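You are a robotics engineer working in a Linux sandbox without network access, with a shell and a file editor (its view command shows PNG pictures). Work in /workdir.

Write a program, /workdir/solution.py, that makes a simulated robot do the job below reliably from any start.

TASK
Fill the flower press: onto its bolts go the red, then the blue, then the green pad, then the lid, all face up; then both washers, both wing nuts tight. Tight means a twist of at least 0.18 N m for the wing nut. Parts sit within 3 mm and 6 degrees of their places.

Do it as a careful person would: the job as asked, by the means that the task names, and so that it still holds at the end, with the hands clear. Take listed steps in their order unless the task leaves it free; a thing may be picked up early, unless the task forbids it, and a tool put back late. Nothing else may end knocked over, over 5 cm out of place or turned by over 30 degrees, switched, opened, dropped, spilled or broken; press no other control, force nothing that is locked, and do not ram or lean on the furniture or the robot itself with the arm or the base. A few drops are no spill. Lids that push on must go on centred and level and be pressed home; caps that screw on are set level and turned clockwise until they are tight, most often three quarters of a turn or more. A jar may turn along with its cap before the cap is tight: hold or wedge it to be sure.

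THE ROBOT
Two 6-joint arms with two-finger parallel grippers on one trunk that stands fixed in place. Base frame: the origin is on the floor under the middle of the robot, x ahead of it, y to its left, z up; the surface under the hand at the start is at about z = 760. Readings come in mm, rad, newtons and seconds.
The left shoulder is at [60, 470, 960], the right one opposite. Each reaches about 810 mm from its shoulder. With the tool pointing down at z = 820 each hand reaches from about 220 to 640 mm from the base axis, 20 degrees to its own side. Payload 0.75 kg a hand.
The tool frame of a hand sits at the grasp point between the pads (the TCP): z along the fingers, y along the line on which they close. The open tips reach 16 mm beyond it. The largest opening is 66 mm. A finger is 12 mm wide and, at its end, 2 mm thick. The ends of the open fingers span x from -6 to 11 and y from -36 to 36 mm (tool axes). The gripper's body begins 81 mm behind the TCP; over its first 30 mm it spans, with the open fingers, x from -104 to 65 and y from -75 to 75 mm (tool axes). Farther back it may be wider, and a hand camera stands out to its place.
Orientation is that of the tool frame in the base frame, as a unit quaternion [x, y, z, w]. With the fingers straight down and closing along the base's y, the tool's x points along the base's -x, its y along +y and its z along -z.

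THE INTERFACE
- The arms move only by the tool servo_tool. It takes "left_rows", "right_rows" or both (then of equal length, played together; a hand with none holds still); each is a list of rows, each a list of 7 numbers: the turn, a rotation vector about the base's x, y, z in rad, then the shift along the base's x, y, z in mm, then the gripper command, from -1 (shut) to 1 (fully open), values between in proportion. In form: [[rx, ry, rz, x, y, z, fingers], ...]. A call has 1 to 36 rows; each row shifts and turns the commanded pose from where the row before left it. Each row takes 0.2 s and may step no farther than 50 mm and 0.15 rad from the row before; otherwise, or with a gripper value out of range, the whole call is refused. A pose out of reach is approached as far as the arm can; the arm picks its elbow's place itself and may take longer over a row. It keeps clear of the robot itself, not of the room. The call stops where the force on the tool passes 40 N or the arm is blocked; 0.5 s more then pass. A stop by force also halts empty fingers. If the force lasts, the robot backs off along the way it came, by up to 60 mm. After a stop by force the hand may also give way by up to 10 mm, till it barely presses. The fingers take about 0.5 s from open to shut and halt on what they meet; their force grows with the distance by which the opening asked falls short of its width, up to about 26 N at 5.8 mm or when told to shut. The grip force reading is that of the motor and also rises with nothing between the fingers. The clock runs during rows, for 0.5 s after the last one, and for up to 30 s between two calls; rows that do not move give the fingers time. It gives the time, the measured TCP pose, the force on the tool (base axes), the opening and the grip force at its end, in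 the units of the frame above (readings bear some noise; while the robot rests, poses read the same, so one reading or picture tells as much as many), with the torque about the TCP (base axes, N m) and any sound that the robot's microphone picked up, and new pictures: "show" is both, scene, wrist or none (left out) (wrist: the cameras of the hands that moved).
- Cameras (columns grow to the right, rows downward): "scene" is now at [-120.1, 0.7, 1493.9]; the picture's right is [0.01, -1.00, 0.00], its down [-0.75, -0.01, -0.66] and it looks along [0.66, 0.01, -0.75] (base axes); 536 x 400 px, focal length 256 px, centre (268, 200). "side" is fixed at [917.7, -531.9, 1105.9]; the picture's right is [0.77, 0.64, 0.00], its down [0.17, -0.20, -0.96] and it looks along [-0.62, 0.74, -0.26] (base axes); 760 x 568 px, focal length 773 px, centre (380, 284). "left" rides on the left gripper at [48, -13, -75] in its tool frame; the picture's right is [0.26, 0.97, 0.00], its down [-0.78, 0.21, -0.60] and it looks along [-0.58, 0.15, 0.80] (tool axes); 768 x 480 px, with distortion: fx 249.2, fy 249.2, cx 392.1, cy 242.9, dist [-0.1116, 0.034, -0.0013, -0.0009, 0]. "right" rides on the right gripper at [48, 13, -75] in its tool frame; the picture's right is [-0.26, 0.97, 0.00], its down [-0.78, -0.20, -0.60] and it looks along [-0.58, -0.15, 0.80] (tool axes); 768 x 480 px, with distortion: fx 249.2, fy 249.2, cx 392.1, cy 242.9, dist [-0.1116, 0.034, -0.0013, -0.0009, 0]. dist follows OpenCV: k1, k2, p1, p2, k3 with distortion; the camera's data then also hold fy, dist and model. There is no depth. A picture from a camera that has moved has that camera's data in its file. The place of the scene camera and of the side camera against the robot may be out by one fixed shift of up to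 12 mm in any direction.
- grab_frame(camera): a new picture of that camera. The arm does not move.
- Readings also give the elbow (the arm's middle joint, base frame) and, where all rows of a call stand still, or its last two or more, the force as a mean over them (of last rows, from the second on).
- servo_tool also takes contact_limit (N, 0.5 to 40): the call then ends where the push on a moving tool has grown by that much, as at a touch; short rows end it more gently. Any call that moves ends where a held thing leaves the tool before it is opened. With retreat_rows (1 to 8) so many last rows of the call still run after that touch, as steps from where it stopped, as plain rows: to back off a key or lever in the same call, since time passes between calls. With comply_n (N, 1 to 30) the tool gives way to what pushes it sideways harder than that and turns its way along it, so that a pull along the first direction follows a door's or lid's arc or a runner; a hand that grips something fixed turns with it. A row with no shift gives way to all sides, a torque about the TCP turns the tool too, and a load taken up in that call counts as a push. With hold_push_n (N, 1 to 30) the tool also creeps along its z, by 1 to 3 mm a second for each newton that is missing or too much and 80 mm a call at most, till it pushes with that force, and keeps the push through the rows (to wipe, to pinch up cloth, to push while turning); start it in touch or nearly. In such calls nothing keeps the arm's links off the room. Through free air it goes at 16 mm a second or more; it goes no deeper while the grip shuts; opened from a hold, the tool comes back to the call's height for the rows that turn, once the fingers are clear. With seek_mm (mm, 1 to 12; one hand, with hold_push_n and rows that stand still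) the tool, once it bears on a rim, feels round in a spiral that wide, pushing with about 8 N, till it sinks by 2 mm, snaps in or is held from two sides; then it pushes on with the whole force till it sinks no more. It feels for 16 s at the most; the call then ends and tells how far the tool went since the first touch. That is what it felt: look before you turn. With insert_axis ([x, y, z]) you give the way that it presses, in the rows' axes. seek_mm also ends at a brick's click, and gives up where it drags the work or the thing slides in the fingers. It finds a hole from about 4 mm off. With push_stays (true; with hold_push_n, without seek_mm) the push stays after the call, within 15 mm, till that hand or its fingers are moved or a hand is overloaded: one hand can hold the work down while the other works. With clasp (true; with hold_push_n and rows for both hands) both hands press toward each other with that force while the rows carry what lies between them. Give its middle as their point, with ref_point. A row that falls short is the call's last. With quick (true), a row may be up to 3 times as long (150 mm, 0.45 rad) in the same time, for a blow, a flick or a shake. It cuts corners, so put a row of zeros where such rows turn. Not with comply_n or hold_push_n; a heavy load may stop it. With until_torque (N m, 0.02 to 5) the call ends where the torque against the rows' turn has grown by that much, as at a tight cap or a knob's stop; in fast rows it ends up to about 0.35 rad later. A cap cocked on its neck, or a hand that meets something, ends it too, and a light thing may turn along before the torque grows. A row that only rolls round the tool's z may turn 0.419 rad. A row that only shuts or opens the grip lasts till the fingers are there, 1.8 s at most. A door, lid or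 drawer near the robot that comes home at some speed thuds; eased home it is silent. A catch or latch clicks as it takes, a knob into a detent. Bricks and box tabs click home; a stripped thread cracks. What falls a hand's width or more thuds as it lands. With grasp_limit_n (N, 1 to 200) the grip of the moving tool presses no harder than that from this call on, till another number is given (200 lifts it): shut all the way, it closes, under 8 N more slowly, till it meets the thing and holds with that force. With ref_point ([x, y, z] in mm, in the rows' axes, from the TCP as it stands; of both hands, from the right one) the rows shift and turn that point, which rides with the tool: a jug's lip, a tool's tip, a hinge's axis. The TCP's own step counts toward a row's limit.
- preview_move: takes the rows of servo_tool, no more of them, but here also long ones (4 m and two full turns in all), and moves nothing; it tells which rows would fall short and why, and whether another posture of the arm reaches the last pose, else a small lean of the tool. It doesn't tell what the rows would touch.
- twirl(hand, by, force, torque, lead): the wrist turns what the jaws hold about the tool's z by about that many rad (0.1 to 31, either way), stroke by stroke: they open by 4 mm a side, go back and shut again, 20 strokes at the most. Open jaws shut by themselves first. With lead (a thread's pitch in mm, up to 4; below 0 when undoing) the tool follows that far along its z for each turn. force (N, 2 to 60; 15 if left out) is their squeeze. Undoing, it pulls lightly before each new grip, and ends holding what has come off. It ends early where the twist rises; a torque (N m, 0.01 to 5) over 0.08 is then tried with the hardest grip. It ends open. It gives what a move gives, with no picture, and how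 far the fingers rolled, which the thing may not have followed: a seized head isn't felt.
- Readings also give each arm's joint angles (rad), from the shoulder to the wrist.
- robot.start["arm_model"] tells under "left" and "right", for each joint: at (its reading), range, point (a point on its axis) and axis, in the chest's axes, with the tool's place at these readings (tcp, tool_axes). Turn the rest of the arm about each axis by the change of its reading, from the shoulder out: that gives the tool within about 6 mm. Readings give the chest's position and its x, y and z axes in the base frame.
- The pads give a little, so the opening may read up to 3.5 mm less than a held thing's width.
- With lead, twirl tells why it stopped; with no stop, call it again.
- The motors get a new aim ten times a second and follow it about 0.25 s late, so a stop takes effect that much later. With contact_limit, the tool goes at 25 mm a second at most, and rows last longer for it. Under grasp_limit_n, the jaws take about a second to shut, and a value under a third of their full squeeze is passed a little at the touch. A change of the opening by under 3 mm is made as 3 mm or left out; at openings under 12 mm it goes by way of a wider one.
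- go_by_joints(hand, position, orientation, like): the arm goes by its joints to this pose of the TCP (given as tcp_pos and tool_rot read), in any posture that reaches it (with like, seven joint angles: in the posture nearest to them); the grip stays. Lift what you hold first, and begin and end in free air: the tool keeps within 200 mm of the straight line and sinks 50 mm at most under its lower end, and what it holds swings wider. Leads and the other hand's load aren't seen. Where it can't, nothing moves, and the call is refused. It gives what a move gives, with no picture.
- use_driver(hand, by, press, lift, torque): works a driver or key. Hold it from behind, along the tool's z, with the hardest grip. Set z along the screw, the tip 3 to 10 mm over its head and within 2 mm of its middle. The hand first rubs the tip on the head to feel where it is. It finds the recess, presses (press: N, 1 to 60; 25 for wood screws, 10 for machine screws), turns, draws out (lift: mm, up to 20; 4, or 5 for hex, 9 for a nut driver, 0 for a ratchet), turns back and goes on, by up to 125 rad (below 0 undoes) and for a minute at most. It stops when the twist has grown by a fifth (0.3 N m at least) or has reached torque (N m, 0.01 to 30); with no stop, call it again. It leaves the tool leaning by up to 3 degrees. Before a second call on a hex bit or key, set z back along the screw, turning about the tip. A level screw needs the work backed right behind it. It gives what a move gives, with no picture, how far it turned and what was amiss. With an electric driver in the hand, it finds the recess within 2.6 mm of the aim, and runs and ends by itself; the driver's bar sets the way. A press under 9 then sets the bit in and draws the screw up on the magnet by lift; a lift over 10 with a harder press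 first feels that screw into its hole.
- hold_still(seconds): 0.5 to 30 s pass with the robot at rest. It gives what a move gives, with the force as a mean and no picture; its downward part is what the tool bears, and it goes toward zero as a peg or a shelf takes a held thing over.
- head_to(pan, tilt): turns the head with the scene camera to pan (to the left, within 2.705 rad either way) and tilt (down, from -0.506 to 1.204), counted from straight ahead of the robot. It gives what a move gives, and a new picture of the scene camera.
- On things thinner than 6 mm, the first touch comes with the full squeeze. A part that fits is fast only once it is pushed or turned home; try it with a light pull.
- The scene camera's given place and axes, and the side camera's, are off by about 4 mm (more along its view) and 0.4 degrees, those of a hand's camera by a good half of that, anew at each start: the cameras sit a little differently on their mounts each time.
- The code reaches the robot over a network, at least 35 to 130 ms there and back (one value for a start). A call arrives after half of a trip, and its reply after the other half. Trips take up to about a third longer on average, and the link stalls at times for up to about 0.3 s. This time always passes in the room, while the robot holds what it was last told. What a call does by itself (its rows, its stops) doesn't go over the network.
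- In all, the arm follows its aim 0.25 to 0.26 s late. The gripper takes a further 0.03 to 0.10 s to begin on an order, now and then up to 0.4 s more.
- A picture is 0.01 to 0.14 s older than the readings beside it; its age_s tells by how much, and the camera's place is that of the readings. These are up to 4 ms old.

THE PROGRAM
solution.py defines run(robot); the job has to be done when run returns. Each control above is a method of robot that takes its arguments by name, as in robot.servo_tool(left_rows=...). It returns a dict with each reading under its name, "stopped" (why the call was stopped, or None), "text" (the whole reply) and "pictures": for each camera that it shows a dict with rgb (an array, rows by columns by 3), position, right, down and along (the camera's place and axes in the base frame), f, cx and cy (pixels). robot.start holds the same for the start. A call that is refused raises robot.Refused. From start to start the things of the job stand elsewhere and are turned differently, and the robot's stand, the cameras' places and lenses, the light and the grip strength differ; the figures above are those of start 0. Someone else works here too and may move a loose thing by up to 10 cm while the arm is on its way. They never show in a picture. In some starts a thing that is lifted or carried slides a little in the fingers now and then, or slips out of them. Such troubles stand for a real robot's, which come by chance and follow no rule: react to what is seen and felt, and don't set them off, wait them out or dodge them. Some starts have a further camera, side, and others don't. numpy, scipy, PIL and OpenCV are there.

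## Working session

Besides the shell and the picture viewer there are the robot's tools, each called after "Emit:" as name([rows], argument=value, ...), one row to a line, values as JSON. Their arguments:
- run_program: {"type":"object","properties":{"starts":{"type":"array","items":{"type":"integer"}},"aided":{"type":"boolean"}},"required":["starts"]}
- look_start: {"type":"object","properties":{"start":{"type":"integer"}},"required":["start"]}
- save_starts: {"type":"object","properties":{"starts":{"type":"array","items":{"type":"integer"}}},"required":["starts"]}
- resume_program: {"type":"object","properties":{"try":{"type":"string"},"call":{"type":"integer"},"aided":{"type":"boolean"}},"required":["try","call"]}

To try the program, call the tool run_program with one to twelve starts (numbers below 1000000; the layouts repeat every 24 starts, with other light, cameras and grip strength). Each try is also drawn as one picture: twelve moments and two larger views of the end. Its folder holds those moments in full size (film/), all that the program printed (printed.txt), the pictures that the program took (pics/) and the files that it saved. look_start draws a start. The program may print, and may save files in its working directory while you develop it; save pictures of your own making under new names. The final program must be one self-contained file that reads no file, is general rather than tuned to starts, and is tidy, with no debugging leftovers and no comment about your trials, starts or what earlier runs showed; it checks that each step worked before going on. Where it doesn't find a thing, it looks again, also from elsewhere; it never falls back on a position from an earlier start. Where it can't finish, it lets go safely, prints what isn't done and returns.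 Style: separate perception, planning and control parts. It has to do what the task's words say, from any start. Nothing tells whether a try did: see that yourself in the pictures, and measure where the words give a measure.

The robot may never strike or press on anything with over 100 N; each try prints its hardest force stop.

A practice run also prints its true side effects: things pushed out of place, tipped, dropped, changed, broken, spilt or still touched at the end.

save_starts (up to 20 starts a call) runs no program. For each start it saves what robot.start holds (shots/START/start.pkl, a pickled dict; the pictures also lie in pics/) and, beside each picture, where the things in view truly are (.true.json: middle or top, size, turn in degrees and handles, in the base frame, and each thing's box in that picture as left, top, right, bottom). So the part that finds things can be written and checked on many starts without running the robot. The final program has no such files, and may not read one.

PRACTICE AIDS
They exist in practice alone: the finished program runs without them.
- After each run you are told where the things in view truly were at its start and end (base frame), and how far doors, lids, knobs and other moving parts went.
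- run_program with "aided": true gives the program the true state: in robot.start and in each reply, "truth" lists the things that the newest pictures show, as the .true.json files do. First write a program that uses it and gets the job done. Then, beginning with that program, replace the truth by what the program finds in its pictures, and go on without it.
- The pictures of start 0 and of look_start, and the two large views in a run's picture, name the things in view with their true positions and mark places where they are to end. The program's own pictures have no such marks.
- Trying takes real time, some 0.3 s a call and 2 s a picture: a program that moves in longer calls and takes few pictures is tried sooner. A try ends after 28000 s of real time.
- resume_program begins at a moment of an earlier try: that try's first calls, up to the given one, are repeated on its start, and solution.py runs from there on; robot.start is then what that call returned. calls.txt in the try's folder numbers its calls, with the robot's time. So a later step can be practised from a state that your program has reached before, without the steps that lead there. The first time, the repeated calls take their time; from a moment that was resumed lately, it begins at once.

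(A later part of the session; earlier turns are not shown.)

```bash
cd /workdir; cat src/40_scene.py src/50_control.py
```

```text
# ======================================================================================
# Perception 4: finding the parts and keeping track of them
# ======================================================================================

AREA_LOW, AREA_CELLS, AREA_CELL = np.array([190.0, -480.0]), (200, 320), 3.0
AREA = np.dstack([*np.meshgrid(*(low + AREA_CELL * np.arange(n) for low, n in zip(AREA_LOW, AREA_CELLS)), indexing="ij"),
                  np.full(AREA_CELLS, TABLE_Z)])
VIEW_PLAY = spread(0.6, 0.6, 0.004, 0.004)      # how well two views agree once the arms' errors are known

Match = namedtuple("Match", "support pose covariance")


def area_cells(points):
    index = ((points[:, :2] - AREA_LOW) / AREA_CELL).round().astype(int)
    return tuple(np.clip(index, 0, np.array(AREA_CELLS) - 1).T)


def convincing(view, shape, sighting, blockers):
    """Polished steel mirrors its surroundings, so its colour proves nothing."""
    return (sighting.support > shape.least_support and sighting.amount > 0.25 * shape.size
            and (shape.colour in (None, "steel") or view.colour_share(shape, sighting.pose, blockers) > 0.4))


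class Scene:
    """The parts and the table. A part has no pose while it is lost, carried or built into the press."""

    def __init__(self, kinematics, cameras):
        self.estimator = Estimator(kinematics, cameras)
        self.press, self.lid = Part("press", Press()), Part("lid", Slab("wood"))
        self.pads = [Part(colour + " pad", Slab(colour)) for colour in ("red", "blue", "green")]
        self.washers = [Part("washer", Washer()) for _ in SIDES]
        self.nuts = [Part("wing nut", Nut()) for _ in SIDES]
        self.rack, self.rack_places = Part("rack", Rack()), []
        self.bare_votes = np.zeros(AREA_CELLS)

    def things(self, but=None):
        parts = self.press, self.lid, *self.pads, *self.washers, *self.nuts
        return [(part.shape, part.pose) for part in parts if part.pose is not None and part is not but]

    def obstacles(self, but=None):
        return self.things(but) + [(self.rack.shape, self.rack.pose), (Stand(), np.eye(4))]

    def blockers(self, view, but=None):
        return self.things(but) + view.in_the_way

    # ---- The table

    def _area_plan(self, view, z, but=None):
        """Colours of the work area at height z, and which cells the view shows well and clear of known parts."""
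        rgb, shown = view.plan(AREA_LOW, AREA_CELLS, AREA_CELL, z)
        shown &= flat_distance(AREA, view.eye) < 1.3 * (view.eye[2] - z)
        shown[shown] = view.sees(AREA[shown] + UP * (z - TABLE_Z), self.blockers(view, but))
        return rgb / view.white, shown

    def note_table(self, view):
        rgb, shown = self._area_plan(view, TABLE_Z)
        bare = (rgb.min(2) > 0.55) & (rgb.min(2) > 0.8 * rgb.max(2))
        self.bare_votes += shown * np.where(bare, 1.0, -1.5)

    def distance_to_things(self, but=None):
        """For each cell of the area: about how far it is from the nearest known thing."""
        points = AREA.reshape(-1, 3) + UP * 5
        return np.min([shape.gap(apply(invert(T), points)) for shape, T in self.obstacles(but)], 0).reshape(AREA_CELLS)

    def map_table(self, views):
        """Find the part of the table top that holds nothing but the things of the job."""
        for view in views:
            self.note_table(view)
        plain = ndimage.binary_opening((self.bare_votes > 0) | (self.distance_to_things() < 16), iterations=2)
        regions, _ = ndimage.label(plain)
        self.table = regions == regions[area_cells(self.press.middle[None])]

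    def _surface_under(self, point, part):
        """Height of the surface at a point, and whether a small part there might lean on something."""
        column = np.append(point[:2], 0) + np.outer(np.arange(TABLE_Z + 0.5, TABLE_Z + BOLT_TOP), UP)
        gaps = np.min([shape.gap(apply(invert(T), column)) for shape, T in self.obstacles(part)], 0)
        z = np.max(column[gaps < 0, 2] + 0.5, initial=TABLE_Z)
        return z, bool((gaps[column[:, 2] > z + 3] < np.minimum(column[column[:, 2] > z + 3, 2] - z - 1, 12)).any())

    # ---- Finding a part

    def _spots(self, views, part):
        """Places whose colour or contrast suits the part, the likeliest first."""
        shape, small = part.shape, part.shape.size < SLAB_WIDTH
        z = TABLE_Z + (7 if small else shape.height + 6)
        total, count = np.zeros(AREA_CELLS), np.zeros(AREA_CELLS)
        for view in views:
            rgb, shown = self._area_plan(view, z, part)
            mass = likeness(shape.colour, rgb)
            if shape.colour == "steel":
                coarse = np.clip(rgb * 180, 0, 255).astype(np.uint8)
                around = cv2.medianBlur(coarse, 17).astype(float)
                mass *= ramp(np.abs(coarse - around).max(2) / (around.max(2) + 10), 0.08, 0.25)
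            total += mass * shown
            count += shown
        mass, cells = total / (count + 0.1), shape.size / AREA_CELL
        if shape.colour == "wood":
            mass = ndimage.grey_opening(mass, 5)
        near = ndimage.gaussian_filter(mass, 0.2 * cells)
        peaks = (near == ndimage.maximum_filter(near, int(cells))) & (near > (0.18 if small else 0.06))
        merit = near - (2.5 * ndimage.gaussian_filter(mass, 0.7 * cells) if small else 0)
        return (AREA[peaks] + UP * (z - TABLE_Z))[np.argsort(-merit[peaks])]

    def _guesses(self, view, part, point, radius):
        """Poses, each with its covariance, in which the part might lie near the point."""
        shape = part.shape
        if part is self.press:
            floors, play = [TABLE_Z], 0
        elif self.rack.pose is None:
            floors, play = [RACK_Z], 0
        elif isinstance(shape, Slab):
            floors, play = [TABLE_Z + 2, RACK_Z, RACK_Z + 12], spread(2, 6, 0.12, 0)
        else:
            z, leaning = self._surface_under(point, part)
            floors, play = [z], spread(0, 2, 0.15, 0) * leaning
        return [(T, shape.freedom(T) + play) for z in floors for T in match_poses(
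            view, shape, [shifted(T, np.append(point[:2], z)) for T in shape.rests()], radius, 3 + 3 * (part in self.nuts))]

    def _views_of(self, views, part, points):
        """The views that show most of these points, the nearest first."""
        showing = [view for view in views if view.sees(points, self.blockers(view, part)).mean() > 0.45
                   and np.linalg.norm(points.mean(0) - view.eye) < 380]
        return sorted(showing, key=lambda view: np.linalg.norm(points.mean(0) - view.eye) / view.sees(points).mean() ** 2)

    def _match(self, views, part, T, covariance):
        """Fit one pose to several views."""
        supports = []
        for view in views:
            blockers = self.blockers(view, part)
            sighting = best_sighting(view, part.shape, [T], covariance + VIEW_PLAY, blockers)
            if convincing(view, part.shape, sighting, blockers):
                rows, values = sighting.equations()
                S = rows @ (covariance + VIEW_PLAY) @ rows.T + np.eye(6)
                gain = np.linalg.solve(S, rows @ covariance).T
                T = nudged(T, gain @ (values + rows @ step_between(T, view.pose @ sighting.in_camera)))
                covariance = covariance - gain @ S @ gain.T
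                supports.append(sighting.support)
            elif not supports:
                break
            else:
                supports.append(min(sighting.support, 0.8 * part.shape.least_support))
        return Match(sum(supports) / (len(views) + 0.2), T, covariance)

    def identify(self, views, part, point, radius, belief=()):
        """Look for the part near a point, also starting from the (pose, covariance) pairs in `belief`."""
        views = self._views_of(views, part, point + circle(12) * min(0.5 * part.shape.size, 50))[:4]
        if not views:
            return False
        matches = [self._match(views, part, *guess) for guess in belief]
        for first in range(min(len(views), 2)):
            if all(match.support < 0.66 for match in matches):
                matches += [self._match(views[first:] + views[:first], part, *guess)
                            for guess in self._guesses(views[first], part, point, radius)]
        best = max(matches, key=lambda match: match.support, default=None)
        if best is None or best.support < part.shape.least_support:
            return False
        self.estimator.put(part, best.pose, best.covariance + spread(0.8, 0, 0, 0.004))
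        return True

    def confirm(self, views, part):
        """Is the part about where it is believed to be?"""
        doubt = self.estimator.cov[part.slot, part.slot] + part.shape.freedom(part.pose)
        return self.identify(views, part, part.middle, 15, [(part.pose, doubt)])

    def search(self, views, part, ruled_out=()):
        """Look for the part anywhere in the views, except at the points ruled out."""
        spots = [spot for spot in self._spots(views, part) if all(flat_distance(spot, point) > 15 for point in ruled_out)]
        return any(self.identify(views, part, spot, 0.45 * part.shape.size) for spot in spots[:8])

    # ---- Tracking in the newest view

    def _follow(self, view, part, shape, play):
        blockers = self.blockers(view, part)
        if view.expected_edges(shape, part.pose, blockers).weight.sum() < 0.25 * shape.size:
            return None
        doubt = self.estimator.doubt(part.pose[:3, 3], part) + spread(play, play / 2, play / 200, play / 100)
        guesses, sideways = [part.pose], np.sqrt(doubt[0, 0] + doubt[1, 1])
        if sideways > 2.5 and shape.colour:
            turns = np.arange(-4, 5) * 5 / max(shape.size, 60)
            guesses += match_poses(view, shape, [nudged(part.pose, np.eye(6)[5] * a) for a in turns], 4 * sideways, 2)
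        sighting = best_sighting(view, shape, guesses, doubt, blockers)
        return sighting if convincing(view, shape, sighting, blockers) else None

    def track(self, view, part):
        """Refine the part's pose; False if the view doesn't show it there."""
        sighting = self._follow(view, part, part.shape, 1.0)
        layered = part is self.press and part.shape.height > BASE_HEIGHT
        return bool(sighting) and self.estimator.absorb(part, sighting, 0.8 if layered else 0.08)

    def track_bolt(self, view, bolt):
        sighting = self._follow(view, self.press, bolt, 0.5)
        return bool(sighting) and self.estimator.absorb(self.press, sighting, 0.15)

    def held_pose(self, view, shape, expected):
        """The pose of a held part in the tool's frame, or None, and whether it has slid from the expected one."""
        own = View(view.raw, view.camera, None, None)
        own.pose, own.clear = view.camera.mount, view.clear
        firm = best_sighting(own, shape, [expected], np.diag([0.8, 0.25, 0.6, 0.02, 0.03, 0.03]) ** 2)
        if firm.support < shape.least_support + 0.2:
            pitch = 8 / shape.size
            starts = [nudged(expected, np.array([x, 0, z, 0, angle, 0]))
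                      for x, z, angle in itertools.product((-4, 0, 4), (0, 3), (-2 * pitch, -pitch, 0, pitch, 2 * pitch))]
            loose = best_sighting(own, shape, starts, np.diag([3, 0.4, 2, 0.06, pitch, 0.06]) ** 2)
            if loose.support > max(firm.support + 0.12, 0.8 * shape.least_support):
                return loose.pose, True
        return (firm.pose if firm.support > 0.8 * shape.least_support else None), False

    # ---- The first look around, while the arms' errors are still unknown

    def _discover(self, view, part):
        shape, blockers = part.shape, self.blockers(view, part)
        for spot in self._spots([view], part)[:2]:
            for T, freedom in self._guesses(view, part, spot, 80):
                if view.colour_share(shape, T, blockers) < 0.4 or view.sees(apply(T, shape.face), blockers).mean() < 0.7:
                    continue
                sighting = best_sighting(view, shape, [T], self.estimator.doubt(T[:3, 3]) + freedom, blockers)
                if sighting.support > 0.58 and sighting.support_of("hole", "bolt") > 0.5:
                    found = level_pose(*sighting.pose[:2, 3], T[2, 3], yaw_of(sighting.pose))
                    self.estimator.put(part, found, spread(50, 0.2, 0.002, 0.3))
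                    if self.estimator.absorb(part, sighting):
                        return
                    part.pose = None

    def study(self, view):
        """Learn the arm's errors from the pads and the press in a view, and add those that are new."""
        self.estimator.begin(view)
        marks = *self.pads, self.press
        known = [part for part in marks if part.pose is not None and np.linalg.norm(part.middle - view.eye) < 330]
        amounts = {part: view.expected_edges(part.shape, part.pose).weight.sum() for part in known}
        for part in sorted(known, key=amounts.get, reverse=True):
            if amounts[part] > 90:
                self.track(view, part)
        for part in marks:
            if part.pose is None:
                self._discover(view, part)

    def restudy(self, views):
        """Go over the views afresh, now that the arms' errors are about known, and place the rack under the pads."""
        self.estimator.doubt_arms()
        for side in SIDES:
            self.estimator.absorb_fingers(side, np.mean([view.raw for view in views if view.side == side], 0))
        for part in (*self.pads, self.press):
            z = TABLE_Z if part is self.press else RACK_Z
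            self.estimator.put(part, level_pose(*part.pose[:2, 3], z, yaw_of(part.pose)), spread(20, 0.15, 0.002, 0.1))
        for view in views:
            self.study(view)
        self.estimator.anchor(self.press)
        for view in views:
            self.estimator.begin(view)
        self.rack_places = [pad.pose for pad in self.pads]
        middles = apply(invert(self.pads[0].pose), [pad.middle for pad in self.pads])
        centre = apply(self.pads[0].pose, (middles.min(0) + middles.max(0)) / 2)
        self.rack.pose = level_pose(*centre[:2], TABLE_Z, yaw_of(self.pads[0].pose))

# ======================================================================================
# Control
# ======================================================================================

MAX_ROWS = 36


class JointLag:
    """Learns how far each soft joint stays off its command: sag under gravity, and friction."""

    def __init__(self):
        # Per joint: constant part, part per gravity lever, half width of the friction band.
        self.terms = np.array([[0, 0, 3], [-7, 6.7, 6], [5, 0, 5], [0, 6, 3], [1, 5, 3.5], [0, 0, 3]]) * 1e-3
        spread = np.array([[2, 0, 1], [6, 2, 1.5], [6, 2, 2], [2, 3, 1], [2, 3, 1], [2, 0, 1]]) * 1e-3
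        self.cov = np.array([np.diag(s ** 2) for s in spread])

    @staticmethod
    def _features(lever, direction):
        loaded = 1 + np.array([0, 0.5, 0, 0, 0, 0]) * np.abs(lever)
        return np.stack([np.ones(6), lever, -direction * loaded], 1)

    def predict(self, lever, direction):
        return (self._features(lever, direction) * self.terms).sum(1)

    def learn(self, lever, direction, lag, travel):
        self.cov[:, 0, 0] += (0.0004 + min(0.01 * travel, 0.003)) ** 2
        for j, f in enumerate(self._features(lever, direction)):
            if direction[j]:
                gain = self.cov[j] @ f / (f @ self.cov[j] @ f + 0.002 ** 2)
                self.terms[j] += gain * np.clip(lag[j] - f @ self.terms[j], -0.015, 0.015)
                self.cov[j] -= np.outer(gain, f @ self.cov[j])
        self.terms[:, 2] = np.maximum(self.terms[:, 2], 0.001)


class Arm:
    """Moves one arm along joint paths, making up for sag and friction."""

    JUMP = np.array([1.0, 2.2, 2.2, 1.5, 1.5, 1.5]) * 1e-3      # scatter of a joint once it is moved at all

    def __init__(self, robot, side, on_reply):
        self.robot, self.side, self.on_reply = robot, side, on_reply
        self.kin = Kinematics(robot.start, side)
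        self.lag = JointLag()
        self.fingers = FULL_OPENING
        self.read(robot.start)
        self.aim = self.q.copy()
        self.aim_known = False
        self.stopped = None

    def read(self, reply):
        """Merge the coarse joint readings with the finer reading of the tool."""
        q = np.array(reply[self.side + "_joint angles"])[JOINTS]
        read = pose(reply[self.side + "_tcp_pos"], Rotation.from_quat(reply[self.side + "_tool_rot"]).as_matrix())
        weight = 1 / np.array([0.17, 0.17, 0.17, 0.0008, 0.0008, 0.0008])
        J = self.kin.jacobian(q, self.kin.tool(q)[:3, 3]) * weight[:, None]
        error = step_between(self.kin.read_tool(q), read) * weight
        self.q = q + np.linalg.solve(J.T @ J + np.eye(6) / 0.0006 ** 2, J.T @ error)
        self.opening = reply[self.side + "_opening"]
        self.force = np.array(reply[self.side + "_force"])
        self.torque = np.array(reply[self.side + "_wrist_torque"])

    @property
    def tool(self):
        return self.kin.tool(self.q)

    def _lever(self, q):
        return -self.kin.jacobian(q, apply(self.kin.tool(q), (0, 0, -110)))[2] / 100

    def command_for(self, q, direction=np.zeros(6)):
        return q - self.lag.predict(self._lever(q), direction)

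    def reset_aim(self, q=None):
        """Give the arm an absolute aim, so that later steps start from a known command."""
        aim = self.command_for(self.q if q is None else q)
        T = self.kin.read_tool(aim)
        self.on_reply(self.robot.go_by_joints(
            hand=self.side, position=T[:3, 3].tolist(), like=np.insert(aim, 2, 0).tolist(),
            orientation=Rotation.from_matrix(T[:3, :3]).as_quat().tolist()))
        self.aim, self.aim_known = aim, True

    def send(self, aims, fingers=None, **options):
        """Command one row per aim, or several for a long step. Returns False if the robot stopped the call."""
        rows, last = [], self.kin.read_tool(self.aim)
        for aim, opening in zip(aims, np.broadcast_to(self.fingers if fingers is None else fingers, len(aims))):
            T = self.kin.read_tool(aim)
            step, last, self.fingers = step_between(last, T), T, opening
            pieces = int(max(np.linalg.norm(step[:3]) / 48, np.linalg.norm(step[3:]) / 0.148)) + 1
            rows += [np.roll(step / pieces, 3).tolist() + [float(np.clip(2 * opening / FULL_OPENING - 1, -1, 1))]] * pieces
        for first in range(0, len(rows), MAX_ROWS):
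            reply = self.robot.servo_tool(**{self.side + "_rows": rows[first:first + MAX_ROWS]}, **options)
            self.on_reply(reply)
            self.stopped = reply["stopped"]
            if self.stopped:
                self.aim = self.q
                return False
        self.aim = aims[-1]
        return True

    def follow(self, path, learn=True, rest=True):
        """Go through one joint vector per row, then centre the command in the friction band."""
        direction, mark, aims = np.zeros(6), self.q.copy(), []
        for q in path:
            moved = np.abs(q - mark) > 0.0004
            direction, mark = np.where(moved, np.sign(q - mark), direction), np.where(moved, q, mark)
            aims.append(self.command_for(q, direction))
        travel = np.abs(path[-1] - self.q).max()
        if not self.send(aims + ([aims[-1], aims[-1], self.command_for(path[-1])] if rest else [])):
            return False
        if learn:
            self.lag.learn(self._lever(self.q), direction, self.q - aims[-1], travel)
        return True

    def glide(self, waypoints, speed=150.0, **options):
        """Ease through joint waypoints at up to `speed` mm a second."""
        qs = np.array([self.q, *waypoints])
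        tools = [self.kin.tool(q) for q in qs]
        steps = np.array([step_between(a, b) for a, b in zip(tools, tools[1:])])
        lengths = np.maximum.reduce([np.linalg.norm(steps[:, :3], axis=1), 260 * np.linalg.norm(steps[:, 3:], axis=1),
                                     np.abs(np.diff(qs, axis=0) * [500, 400, 300, 230, 230, 230]).max(1)])
        along = np.concatenate([[0], np.cumsum(lengths + 1e-6)])
        share = [1.0]
        while max(share) * along[-1] > 0.2 * speed:
            n = len(share) + 1
            share = np.minimum(np.minimum(np.arange(1, n + 1), np.arange(n, 0, -1)), 4) ** 1.5
            share = share / share.sum()
        path = np.stack([np.interp(np.cumsum(share) * along[-1], along, qs[:, j]) for j in range(6)], 1)
        return self.follow(list(path), **options)

    def correction(self, target, point, tolerance):
        """Joints that bring `point` of the tool nearest to its target, leaving alone those that gain too little."""
        at = self.tool @ pose(point)
        error = step_between(at, target @ pose(point)) / tolerance
        J = self.kin.jacobian(self.q, at[:3, 3]) / np.asarray(tolerance)[:, None]
        scatter = (J ** 2).sum(0) * self.JUMP ** 2
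        best, least = np.zeros(6), error @ error
        for used in itertools.product((0.0, 1.0), repeat=6):
            A = J * used
            change = np.linalg.solve(A.T @ A + np.eye(6) / 0.3 ** 2, A.T @ error)
            cost = np.sum((A @ change - error) ** 2) + scatter @ used
            if cost < least:
                best, least = change, cost
        return self.q + best

    def miss(self, target, point=(0, 0, 0)):
        return step_between(self.tool @ pose(point), target @ pose(point))

    def settle(self, target, point=(0, 0, 0), tolerance=(0.7, 0.7, 1.0, 0.015, 0.015, 0.015), tries=6):
        """Correct until `point` of the tool is within tolerance of where the target pose puts it."""
        for _ in range(tries):
            if (np.abs(self.miss(target, point)) < tolerance).all():
                return True
            q = self.correction(target, point, tolerance)
            if np.array_equal(q, self.q) or not self.glide([q], speed=40):
                break
        return bool((np.abs(self.miss(target, point)) < tolerance).all())

    def set_fingers(self, opening, rows=4, **options):
        """Open or shut evenly over the rows."""
        begin = min(self.fingers, self.opening) if opening < self.opening else max(self.fingers, self.opening - 6)
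        return self.send([self.aim] * (rows + 1), np.append(np.linspace(begin, opening, rows + 1)[1:], opening), **options)
```

```bash
cd /workdir; cat dev/core.py dev/rl.py dev/logwrap.py dev/exp_base.py dev/mkexp.sh dev/sh.py; cat /tmp/t9.py; cat /tmp/lay.py; ls runs
```

```text
import sys,time,glob,pickle; sys.path.insert(0,'/workdir/dev')
from rl import *
for _f in sorted(glob.glob('/workdir/src/*.py')): exec(compile(open(_f).read(),_f,'exec'))
np.set_printoptions(precision=2,suppress=True,linewidth=200)
cv2.setNumThreads(1)
class Fake:
    def __init__(s,d): s.start=d
class Replay:
    def __init__(s,run):
        s.L=load(run,False); s.moving=run.startswith('011'); st=s.L[0][2]
        for p in st['pictures'].values(): dec(p)
        s.arms={h:Arm(Fake(st),h,None) for h in SIDES}; s.cams={h:HandCamera(st,h) for h in SIDES}
        s.est=Estimator({h:a.kin for h,a in s.arms.items()},s.cams)
        s.idx=[i for i,(n,k,d) in enumerate(s.L) if i and set(d['pictures'])&set(SIDES)]
    def fix(s,a,i,k):
        if i==k or not s.moving: return
        p=s.L[i][2]['pictures'][a.side]; C=pose(p['position'],Rotation.from_matrix(np.array([p['right'],p['down'],p['along']]).T).as_matrix())
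        mv=step_between(a.kin.read_tool(a.q)@HandCamera(s.L[0][2],a.side).mount,C); w=1/np.array([.15]*3+[.001]*3)
        J=a.kin.jacobian(a.q,C[:3,3])*w[:,None]; a.q=a.q+.75*np.linalg.solve(J.T@J+np.eye(6)/.0015**2,J.T@(mv*w))
    def view(s,i):
        h=[h for h in SIDES if h in s.L[i][2]['pictures']][0]; k=i
        while h+'_tcp_pos' not in s.L[k][2]: k-=1
        a=s.arms[h]; a.read(s.L[k][2]); s.fix(a,i,k); v=View(dec(s.L[i][2]['pictures'][h])['rgb'],s.cams[h],a.q,a.opening); v.i=i; v.truth=s.L[i][2].get('truth'); s.est.begin(v); return v
def draw(v,items,at=None,w=None,out=320,text=None):
    if at is None: k=1;o=np.zeros(2);im=v.rgb.clip(0,255).astype(np.uint8)
    else:
        u=v.pixels(np.array([at]))[0]; n=int(max(249*w/np.linalg.norm(at-v.eye),20)); k=out/n; o=u-(n-1)/2
        im=cv2.resize(cv2.getRectSubPix(v.rgb.clip(0,255).astype(np.uint8),(n,n),tuple(np.clip(u,-100,900).tolist())),(out,out),interpolation=cv2.INTER_CUBIC)
    for sh,T,col in items:
        for u in v.expected_edges(sh,T).pixel: cv2.circle(im,tuple((((u-o+.5)*k-.5)*16).round().astype(int).tolist()),10,col,-1,cv2.LINE_AA,4)
    if text: cv2.putText(im,text,(3,16),0,.5,(255,0,0),1,cv2.LINE_AA)
    return im
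def calibrated(run):
    R=Replay(run); c,cov,R.poses=pickle.load(open('/workdir/dev/cal.pkl','rb'))[run]
    for h in SIDES: R.arms[h].kin.offsets,R.arms[h].kin.stand,R.cams[h].mount=c[h]
    R.est.cov=cov.copy(); return R
RUNS=['005_start0/']+[f'011_start{s}/' for s in (1,2,3,5,8,12,13,15,16,18,20,22)]
import pickle,cv2,numpy as np,glob
def load(run,rgb=True):
    p=glob.glob(f'/workdir/runs/{run}{"" if run.endswith("/") else "*/"}log.pkl')[0]
    out=[]
    with open(p,'rb') as f:
        while True:
            try: out.append(pickle.load(f))
            except Exception: break
    if rgb:
        for n,kw,d in out:
            for p in d['pictures'].values(): dec(p)
    return out
def dec(p):
    if 'rgb' not in p: p['rgb']=cv2.imdecode(p['png'],1)
    return p
def save(name,rgb): cv2.imwrite('/workdir/viz/'+name,np.ascontiguousarray(rgb[...,::-1]))
def tile(ims,n):
    h=max(i.shape[0] for i in ims);w=max(i.shape[1] for i in ims)
    o=np.zeros((h*((len(ims)+n-1)//n),w*n,3),np.uint8)
    for k,i in enumerate(ims): o[k//n*h:k//n*h+i.shape[0],k%n*w:k%n*w+i.shape[1]]=i
    return o

import pickle as _pk, cv2 as _cv
_AM={'left': {'at': [0.89274, 0.22689, 0.0, 1.3254, -0.0007, 1.59977, 0.89134], 'range': [[-3.05433, 3.05433], [-1.81514, 1.22173], [0.0, 0.0], [0.03491, 3.10669], [-3.05433, 3.05433], [-1.8326, 2.19911], [-3.05433, 3.05433]], 'point': [[60.0, 470.0, -48.0], [60.0, 470.0, 0.0], [60.0, 470.0, 0.0], [138.8, 372.2, 278.9], [264.2, 216.5, 282.6], [326.9, 138.7, 284.4], [326.3, 139.6, 179.7]], 'axis': [[0.0, 0.0, -1.0], [0.7788, 0.6273, 0.0], [0.0, 0.0, 0.0], [0.7788, 0.6273, 0.0], [-0.6272, 0.7786, -0.0184], [0.7787, 0.6273, 0.0007], [0.0061, -0.0087, 0.9999]], 'slides': [False, False, False, False, False, False, False], 'tcp': [325.8, 140.4, 84.7], 'tool_axes':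 [[-1.0, 0.0005, 0.0053], [0.0006, 1.0, 0.0087], [-0.0053, 0.0087, -0.9999]]}, 'right': {'at': [0.8971, 0.24819, 0.0, 1.32942, -0.00087, 1.57551, 0.89588], 'range': [[-3.05433, 3.05433], [-1.81514, 1.22173], [0.0, 0.0], [0.03491, 3.10669], [-3.05433, 3.05433], [-1.8326, 2.19911], [-3.05433, 3.05433]], 'point': [[60.0, -470.0, -48.1], [60.0, -470.0, 0.0], [60.0, -470.0, 0.0], [142.0, -367.3, 276.2], [266.7, -211.0, 274.8], [329.1, -132.8, 274.1], [328.4, -133.8, 169.4]], 'axis': [[0.0, 0.0, 1.0], [-0.7815, 0.6239, 0.0], [0.0, 0.0, 0.0], [-0.7815, 0.6239, 0.0], [0.6238, 0.7815, -0.0068], [-0.7815, 0.6239, -0.0008], [-0.0066, -0.0095, -0.9999]], 'slides': [False, False, False, False, False, False, False], 'tcp': [327.9, -134.8, 74.4], 'tool_axes': [[-1.0, -0.0004, 0.0058], [-0.0004, 1.0, -0.0095], [-0.0058, -0.0095, -0.9999]]}}
class _Log:
    def __init__(s, robot):
        if 'arm_model' not in robot.start: print('no arm model'); robot.start['arm_model']=_AM
        s._r=robot; s.Refused=robot.Refused; s.start=robot.start; s._f=open('log.pkl','wb'); s.n=0; s.truth=robot.start.get('truth')
        s._put('start',{},robot.start)
    def _put(s,name,kw,r):
        d=dict(r); d.pop('text',None)
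        if 'truth' in r: s.truth=r['truth']
        d['pictures']={c:{**{k:v for k,v in p.items() if k!='rgb'},'png':_cv.imencode('.png',p['rgb'],[_cv.IMWRITE_PNG_COMPRESSION,1])[1]} for c,p in r.get('pictures',{}).items()}
        _pk.dump((name,kw,d),s._f); s._f.flush(); s.n+=1
    def __getattr__(s,name):
        f=getattr(s._r,name)
        def g(**kw):
            r=f(**kw); s._put(name,kw,r); return r
        return g

def hand(az,tilt=0,roll=0):
    return turn(UP*az*DEG)@turn(-Y_AXIS*tilt*DEG)@np.diag([-1.,1,-1])@turn(UP*roll*DEG)
class X:
    def __init__(s,robot,sync=('left','right')):
        np.set_printoptions(precision=1,suppress=True,linewidth=200)
        s.r=_Log(robot); s.A={}
        for h in('left','right'): s.A[h]=Arm(s.r,h,s.rep)
        s.L,s.R=s.A['left'],s.A['right']
        s.L.kin.offsets=np.array([1.7,-0.7,3.9,1.3,28.5,-26.1])*1e-3; s.R.kin.offsets=np.array([-4.6,-6.8,4.4,31.3,16.1,22.1])*1e-3; s.L.kin.stand=np.array([6.6,.5,.3]); s.R.kin.stand=np.array([4.8,-3,-.7])
        for h in sync: s.A[h].reset_aim()
    def rep(s,r):
        for a in s.A.values(): a.read(r)
        if r['stopped']: print('STOP',r['stopped'])
        for l in r['text'].split('\n'):
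            if 'sound' in l or 'hear' in l: print(l)
    def line(s,a,T,speed=120,settle=True,pt=(0,0,10),**kw):
        T0=a.tool; st=step_between(T0,T); n=int(max(np.linalg.norm(st[:3])/8,np.linalg.norm(st[3:])/0.05))+1
        qs=[a.kin.solve(nudged(T0,st*f)) for f in np.linspace(0,1,n+1)[1:]]
        assert qs[-1] is not None,('unreachable',T)
        a.glide([q for q in qs if q is not None],speed,**kw)
        if settle:
            m0=a.miss(T,pt); n0=s.r.n; ok=a.settle(T,pt,(.4,.4,.8,.012,.012,.005)); ok or print('  move',T[:3,3],'first',m0*[1,1,1,1e3,1e3,1e3],'after',s.r.n-n0,a.miss(T,pt)*[1,1,1,1e3,1e3,1e3])
    def jmove(s,a,T):
        q=a.kin.solve(T); assert q is not None,('unreachable',T); a.glide(np.linspace(a.q,q,12)[1:])
    def snap(s,cam,*names):
        s.r.grab_frame(camera=cam); print('snap',s.r.n-1,cam,[(t['name'][-8:],t['centre'],t['yaw'],t['tilt']) for t in s.r.truth if any(n in t['name'] for n in names)])
    def tr(s,name,near=(0,0,0)):
        t=s.true(name,near); return t['centre'],t['yaw'],t['tilt']
    def true(s,name,near=(0,0,0)):
        return min([t for t in s.r.truth if name in t['name']],key=lambda t:np.linalg.norm(np.array(t['centre'])-near))
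def tipat(p,R,x=2): return pose(np.array(p,float)-R@[x,0,16],R)
def probe(x,L,bolt,R,name,offs,lift,px=2,zs=(1.5,-1,-3)):
    for o in offs:
        T=tipat(bolt+R@[*o,0]+UP*lift,R,px)
        x.line(L,shifted(T,UP*4),60); x.snap('left')
        for zz in zs:
            T2=shifted(T,UP*zz)
            L.glide([L.correction(T2,(0,0,10),(.4,.4,.8,.012,.012,.005))],20,learn=False); print(o,zz,L.miss(T2)[:3],L.force,x.tr(name,bolt))
        x.snap('left','base')
        if o!=offs[-1]: x.line(L,shifted(L.tool,UP*8),30,settle=False,learn=False)
    return T
def roll(L,by,step=0.3):
    a=L.aim.copy(); n=int(abs(by)/step)+1; d=np.eye(6)[5]*-by/n
    return L.send([a+d*(i+1) for i in range(n)])
#!/bin/bash
cd /workdir; cat src/00_head.py src/10_geometry.py src/15_kinematics.py src/20_shapes.py src/30_pictures.py src/35_filter.py src/50_control.py dev/logwrap.py dev/exp_base.py - > solution.py
import sys; sys.path.insert(0,'/workdir/dev')
from rl import *
L=load(sys.argv[1],False); ims=[]
for a in sys.argv[2:]:
    i,*c=a.split(','); im=dec(list(L[int(i)][2]['pictures'].values())[-1])['rgb']
    if c:
        x,y,w=map(int,c); h=w*480//768; im=cv2.resize(cv2.getRectSubPix(im,(w,h),(x+.5,y+.5)),(768,480),interpolation=cv2.INTER_CUBIC)
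    im=im[:480].copy(); cv2.putText(im,i,(5,25),0,0.9,(255,255,0),2); ims.append(im)
save('a.png',tile(ims,2))
exec(open('/workdir/dev/core.py').read())
TN={'poppy pad':'red pad','cornflower pad':'blue pad','blotter pad':'green pad','flower press lid':'lid','flower press base':'press','thick washer':'washer','wing nut':'wing nut'}
np.set_printoptions(precision=1)
LOG=[]; _m=Scene._match; _i=Scene.identify
def m(s,*a): r=_m(s,*a); LOG[-1]=max(LOG[-1],round(r.support,2)); return r
def idn(s,*a): LOG.append(0); return _i(s,*a)
Scene._match=m; Scene.identify=idn
for run in RUNS[1:][int(sys.argv[1])::2]:
    t0=time.time(); R=Replay(run); sc=Scene(R.est.kinematics,R.cams); R.est=sc.estimator
    views=[]
    for h in SIDES:
        sc.estimator.absorb_fingers(h,R.L[0][2]['pictures'][h]['rgb'])
        for i in [i for i in R.idx if h in R.L[i][2]['pictures']][:11]: v=R.view(i); sc.study(v); views.append(v)
    if any(p.pose is None for p in (*sc.pads,sc.press)): print(run,'MISSING',[p.name for p in (*sc.pads,sc.press) if p.pose is None]); continue
    t1=time.time(); sc.restudy(views); t2=time.time(); logs=[]
    for p in (sc.lid,*sc.washers,*sc.nuts): LOG.clear(); sc.search(views,p); logs.append(list(LOG))
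    t3=time.time()
    LOG.clear(); p=Part('x',Nut()); sc.nuts.append(p); sc.search(views,p); logs.append(list(LOG)); sc.nuts.pop()
    sc.map_table(views)
    tr=[t for v in views for t in v.truth if t['name'] in TN]; msg=''
    A=np.array([p.middle[:2] for p in (*sc.pads,sc.press)])@[1,1j]; B=np.array([[t for t in tr if TN[t['name']]==p.name][0]['centre'][:2] for p in (*sc.pads,sc.press)])@[1,1j]
    r=np.vdot(A-A.mean(),B-B.mean()); r/=abs(r); o=B.mean()-r*A.mean(); G=level_pose(o.real,o.imag,0,np.angle(r))
    for p in (sc.press,sc.lid,*sc.washers,*sc.nuts):
        if p.pose is None: msg+=p.name+' MISSING '; continue
        t=min([t for t in tr if TN[t['name']]==p.name],key=lambda t:flat_distance(t['centre'],p.middle))
        e=apply(G@p.pose,UP*t['size'][2]/2)-t['centre']; msg+='%s%s t%.0f/%d '%(p.name[0:2],e,tilt_of(p.pose)/DEG,t['tilt'])
    print(run[9:],'%.0f %.0f %.0f'%(t1-t0,t2-t1,t3-t2),' '.join(msg.split()),'\n    ',logs,flush=True)
    cv2.imwrite(f'/tmp/bare{run[9:-1]}.png',(sc.table*128+(sc.distance_to_things()>3)*127).astype(np.uint8)[::-1,::-1])
import json,pickle,glob,os,sys
for s in map(int,sys.argv[1:]):
    seen=[]
    for f in glob.glob(f'shots/{s}/pics/*.true.json'):
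        for x in json.load(open(f))['things']:
            x.pop('box',None)
            if x not in seen: seen.append(x)
    print(s, os.path.exists(f'shots/{s}/pics/000_side.png'))
    short={'flower press base':'base','poppy pad':'R','cornflower pad':'B','blotter pad':'G','flower press lid':'LID','thick washer':'w','wing nut':'nut','drying board':'board'}
    out=[]
    for x in seen:
        if 'size' in x and x['name'] in short:
            out.append(f"{short[x['name']]}{[int(v) for v in x['centre']]} y{int(x['yaw'])} t{x['tilt']}".replace(', ',','))
        else: out.append(str(x))
    print('   ',' | '.join(out))
003_start0
004_start0
005_start0
006_start0
006_start1
006_start2
006_start3
007_start0
008_start0
009_start0
010_start0
011_start1
011_start12
011_start13
011_start15
011_start16
011_start18
011_start2
011_start20
011_start22
011_start3
011_start5
011_start8
012_start0
013_start0
014_start0
015_start0
016_start0
017_start0
018_start0
019_start0
020_start0
021_start0
022_start0
```

```bash
cd /workdir; python3 /tmp/lay.py $(seq 0 23) | sed -e 's/ | R\[[^|]*|/ |/; s/ B\[[^|]*|//; s/ G\[[^|]*|//' | cut -c1-330; sed -n '/^def look_pose/,$p' runs/011_start1/solution.py | head -80
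```

```text
0 True
    base[499,78,794] y-88 t0 | LID[412,-31,779] y-92 t0 | w[511,203,763] y162 t0 | w[487,-73,763] y23 t0 | nut[626,215,766] y102 t90 | nut[445,-202,766] y110 t90 | board[377,77,766] y-92 t0
1 True
    base[460,101,794] y-90 t0 | LID[370,-90,777] y-81 t7 | w[479,252,763] y-89 t0 | w[453,-56,763] y-116 t0 | nut[488,269,766] y159 t90 | nut[465,-110,766] y-2 t90 | board[338,98,766] y-93 t0
2 True
    base[492,62,794] y-90 t0 | LID[496,-210,766] y-84 t0 | w[521,202,763] y-75 t0 | w[426,-203,763] y66 t0 | nut[666,52,766] y-43 t90 | nut[516,-56,766] y-30 t90 | board[377,62,766] y-90 t0
3 True
    base[442,112,794] y-90 t0 | LID[440,-62,776] y-180 t4 | w[432,-25,763] y-101 t0 | nut[520,60,766] y85 t90 | nut[444,-130,766] y-64 t90 | board[327,113,766] y-91 t0
4 True
    base[471,91,794] y-79 t0 | LID[364,-9,779] y-88 t0 | w[445,247,763] y-139 t0 | w[452,-32,763] y-74 t0 | nut[559,172,766] y-142 t90 | nut[462,-87,766] y-73 t90 | board[322,97,766] y-88 t0 | {'name': 'sketchbook cover', 'centre': [699.0, -240.0, 762.0], 'handles': [[587.0, -134.0, 761.0]], 'moves': 'turns', 'axis': [-1.0, -0.0
5 True
    base[522,56,794] y-85 t0 | LID[407,-39,779] y-91 t0 | w[523,195,763] y-70 t0 | w[403,-183,763] y-102 t0 | nut[595,251,766] y141 t90 | nut[497,-137,769] y-14 t0 | board[371,69,766] y-91 t0
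6 True
    base[469,64,794] y-109 t0 | LID[361,-50,779] y-89 t0 | w[431,190,763] y176 t0 | w[429,-99,763] y-88 t0 | nut[475,232,766] y-108 t90 | nut[424,-236,766] y32 t90 | board[320,56,766] y-89 t0
7 True
    base[518,42,794] y-75 t0 | LID[416,-45,779] y-90 t0 | w[488,189,763] y77 t0 | w[516,-155,763] y-161 t0 | nut[624,199,766] y67 t90 | nut[408,-205,766] y172 t90 | board[377,62,766] y-90 t0
8 True
    base[497,56,794] y-92 t0 | LID[418,-188,773] y94 t4 | w[493,198,763] y33 t0 | w[489,-68,763] y-79 t0 | nut[598,65,766] y-53 t90 | nut[521,-161,769] y-14 t0 | board[376,54,766] y-91 t0
9 True
    base[456,81,794] y88 t0 | LID[359,0,779] y-91 t0 | w[459,249,763] y152 t0 | w[425,-47,763] y-117 t0 | nut[519,107,766] y105 t90 | nut[444,-117,766] y26 t90 | board[322,107,766] y-91 t0 | {'name': 'sketchbook cover', 'centre': [699.0, -240.0, 762.0], 'handles': [[587.0, -134.0, 761.0]], 'moves': 'turns', 'axis': [-1.0, -0.01,
10 True
    base[511,24,794] y-90 t0 | LID[419,-31,779] y-88 t0 | w[524,159,763] y-84 t0 | w[338,-169,763] y-156 t0 | nut[589,252,766] y108 t90 | nut[484,-170,766] y26 t90 | board[375,75,766] y-88 t0
11 True
    base[491,126,794] y-88 t0 | LID[416,5,779] y-90 t0 | w[502,257,763] y-91 t0 | w[430,-197,763] y-153 t0 | nut[593,194,766] y82 t90 | nut[497,-67,766] y-140 t90 | board[377,112,766] y-90 t0
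12 True
    base[439,100,794] y-92 t0 | LID[452,-35,774] y177 t10 | w[466,219,763] y-97 t0 | w[461,-167,763] y112 t0 | nut[525,200,766] y-44 t90 | nut[308,-144,766] y-13 t90 | board[321,104,766] y-89 t0
13 True
    base[500,61,794] y-95 t0 | LID[410,-38,779] y-92 t0 | w[482,-67,763] y120 t0 | w[492,-136,763] y-100 t0 | nut[635,189,766] y-13 t90 | nut[486,-174,766] y8 t90 | board[375,71,766] y-92 t0
14 True
    base[471,103,794] y-77 t0 | LID[359,6,779] y-90 t0 | w[444,250,763] y-156 t0 | w[339,-178,763] y-81 t0 | nut[535,285,766] y-154 t90 | nut[476,-52,766] y-168 t90 | board[321,113,766] y-90 t0 | {'name': 'sketchbook cover', 'centre': [699.0, -240.0, 762.0], 'handles': [[587.0, -134.0, 761.0]], 'moves': 'turns', 'axis': [-1.0, -
15 True
    base[519,52,794] y-96 t0 | LID[487,-199,766] y-3 t0 | w[510,191,763] y158 t0 | w[385,-183,763] y-133 t0 | nut[662,231,766] y-170 t90 | nut[504,-140,766] y6 t90 | board[377,62,766] y-90 t0
16 True
    base[465,74,794] y-86 t0 | LID[345,-84,778] y91 t7 | w[449,213,763] y32 t0 | w[469,-173,763] y-88 t0 | nut[475,279,766] y97 t90 | nut[428,-80,766] y110 t90 | board[321,92,766] y-91 t0
17 True
    base[490,60,794] y-93 t0 | LID[416,-45,779] y-90 t0 | w[508,208,763] y74 t0 | w[507,-132,763] y-173 t0 | nut[577,234,766] y21 t90 | nut[484,-203,766] y-23 t90 | board[377,62,766] y-90 t0
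18 True
    base[448,72,794] y-78 t0 | LID[360,-64,779] y-89 t0 | w[445,199,763] y-75 t0 | w[401,-200,763] y13 t0 | nut[591,12,766] y155 t90 | nut[446,-96,766] y-15 t90 | board[319,42,766] y-89 t0
19 True
    base[452,117,794] y-81 t0 | LID[367,-25,779] y-90 t0 | w[435,255,763] y-80 t0 | w[427,-76,763] y-99 t0 | nut[501,280,766] y-139 t90 | nut[352,-168,766] y-31 t90 | board[328,82,766] y-90 t0 | {'name': 'sketchbook cover', 'centre': [699.0, -240.0, 762.0], 'handles': [[587.0, -134.0, 761.0]], 'moves': 'turns', 'axis': [-1.0, -0
20 True
    base[442,112,794] y-90 t0 | LID[386,-134,775] y89 t6 | w[431,241,763] y8 t0 | w[443,-154,763] y-137 t0 | nut[544,128,766] y124 t90 | nut[452,-77,766] y53 t90 | board[322,75,766] y-92 t0
21 True
    base[445,69,794] y-99 t0 | LID[356,5,779] y-91 t0 | w[469,213,763] y-102 t0 | w[460,-55,763] y130 t0 | nut[649,198,766] y-23 t90 | nut[457,-127,766] y-129 t90 | board[318,112,766] y-91 t0 | {'name': 'sketchbook cover', 'centre': [699.0, -240.0, 762.0], 'handles': [[587.0, -134.0, 761.0]], 'moves': 'turns', 'axis': [-1.0, -0.
22 True
    base[463,115,794] y-91 t0 | LID[407,-183,766] y159 t0 | w[468,246,763] y-94 t0 | w[424,-3,763] y-82 t0 | nut[579,265,766] y13 t90 | nut[462,-60,766] y-89 t90 | board[327,112,766] y-90 t0
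23 True
    base[465,70,794] y-82 t0 | LID[370,-66,779] y-91 t0 | w[454,192,763] y-103 t0 | w[473,-116,763] y-172 t0 | nut[590,296,766] y-79 t90 | nut[470,-200,766] y-178 t90 | board[332,41,766] y-91 t0 | {'name': 'sketchbook cover', 'centre': [699.0, -240.0, 762.0], 'handles': [[587.0, -134.0, 761.0]], 'moves': 'turns', 'axis': [-1.0, 
def look_pose(a,p,dist,yaw,lean0=0,laz=None,gaze=(-.14,0,1)):
    cam=np.array([47.7,-12.65 if a.side=='left' else 12.65,-75]); p=np.array(p,float)
    out=unit((p-a.kin.shoulder)*[1,1,0])
    for lean in range(0,55,3):
        R=turn(np.cross(out,UP)*lean*DEG)@hand(yaw if laz is None else laz,lean0,0 if laz is None else laz-yaw)
        T=pose(p-R@(unit(gaze)*dist+cam),R)
        if a.kin.solve(T) is not None and a.kin.solve(shifted(T,out*15)) is not None: return T
def run(robot):
    x=X(robot); rng=np.random.default_rng(int(robot.start['left_tcp_pos'][0]*10))
    for a in x.A.values(): a.kin.offsets*=0; a.kin.stand*=0
    park={'left':pose((250,430,1000),hand(-10)),'right':pose((250,-430,1000),hand(10))}
    x.jmove(x.R,park['right'])
    things={}
    def look(a,*k,**kw):
        T=look_pose(a,*k,**kw)
        if T is None: return
        low=T[2,3]<865
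        if low: x.jmove(a,shifted(T,UP*(865-T[2,3])))
        x.jmove(a,T); x.r.grab_frame(camera=a.side)
        if low: x.jmove(a,shifted(T,UP*(865-T[2,3])))
        for t in x.r.truth:
            if 'centre' in t: things[t['name'],tuple(t['centre'])]=t
    for a,s,pts in ((x.L,1,[(330,190),(330,0),(470,30),(470,220),(620,230),(620,40)]),(x.R,-1,[(330,-230),(330,-30),(470,-80),(470,-260),(600,-280),(600,-120)])):
        for p in pts: look(a,(*p,760),240,0)
        red=[t for t in things.values() if 'poppy' in t['name']][0]['centre']; blue=[t for t in things.values() if 'cornfl' in t['name']][0]['centre']; base=[t for t in things.values() if 'base' in t['name']][0]['centre']
        c=blue if s>0 else red
        look(a,c,190,-120*s); look(a,c,190,50*s); look(a,c,200,-30*s,25,-120*s); look(a,c,200,20*s,25,50*s); look(a,base,200,-20*s,30)
        for t in list(things.values()):
            if t['name'] in('wing nut','thick washer') and t['centre'][1]*s>0:
                yaw=rng.uniform(-90,30)*s
                look(a,t['centre'],190,yaw)
                if t['name']=='wing nut': look(a,t['centre'],175,yaw+rng.choice([-70,70]))
                if np.hypot(t['centre'][0]-base[0],t['centre'][1]-base[1])>150: look(a,t['centre'],130,rng.uniform(-120,60)*s,gaze=(-.4,.1*s,1))
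        x.jmove(a,park[a.side])
    x.r.grab_frame(camera='scene')
```

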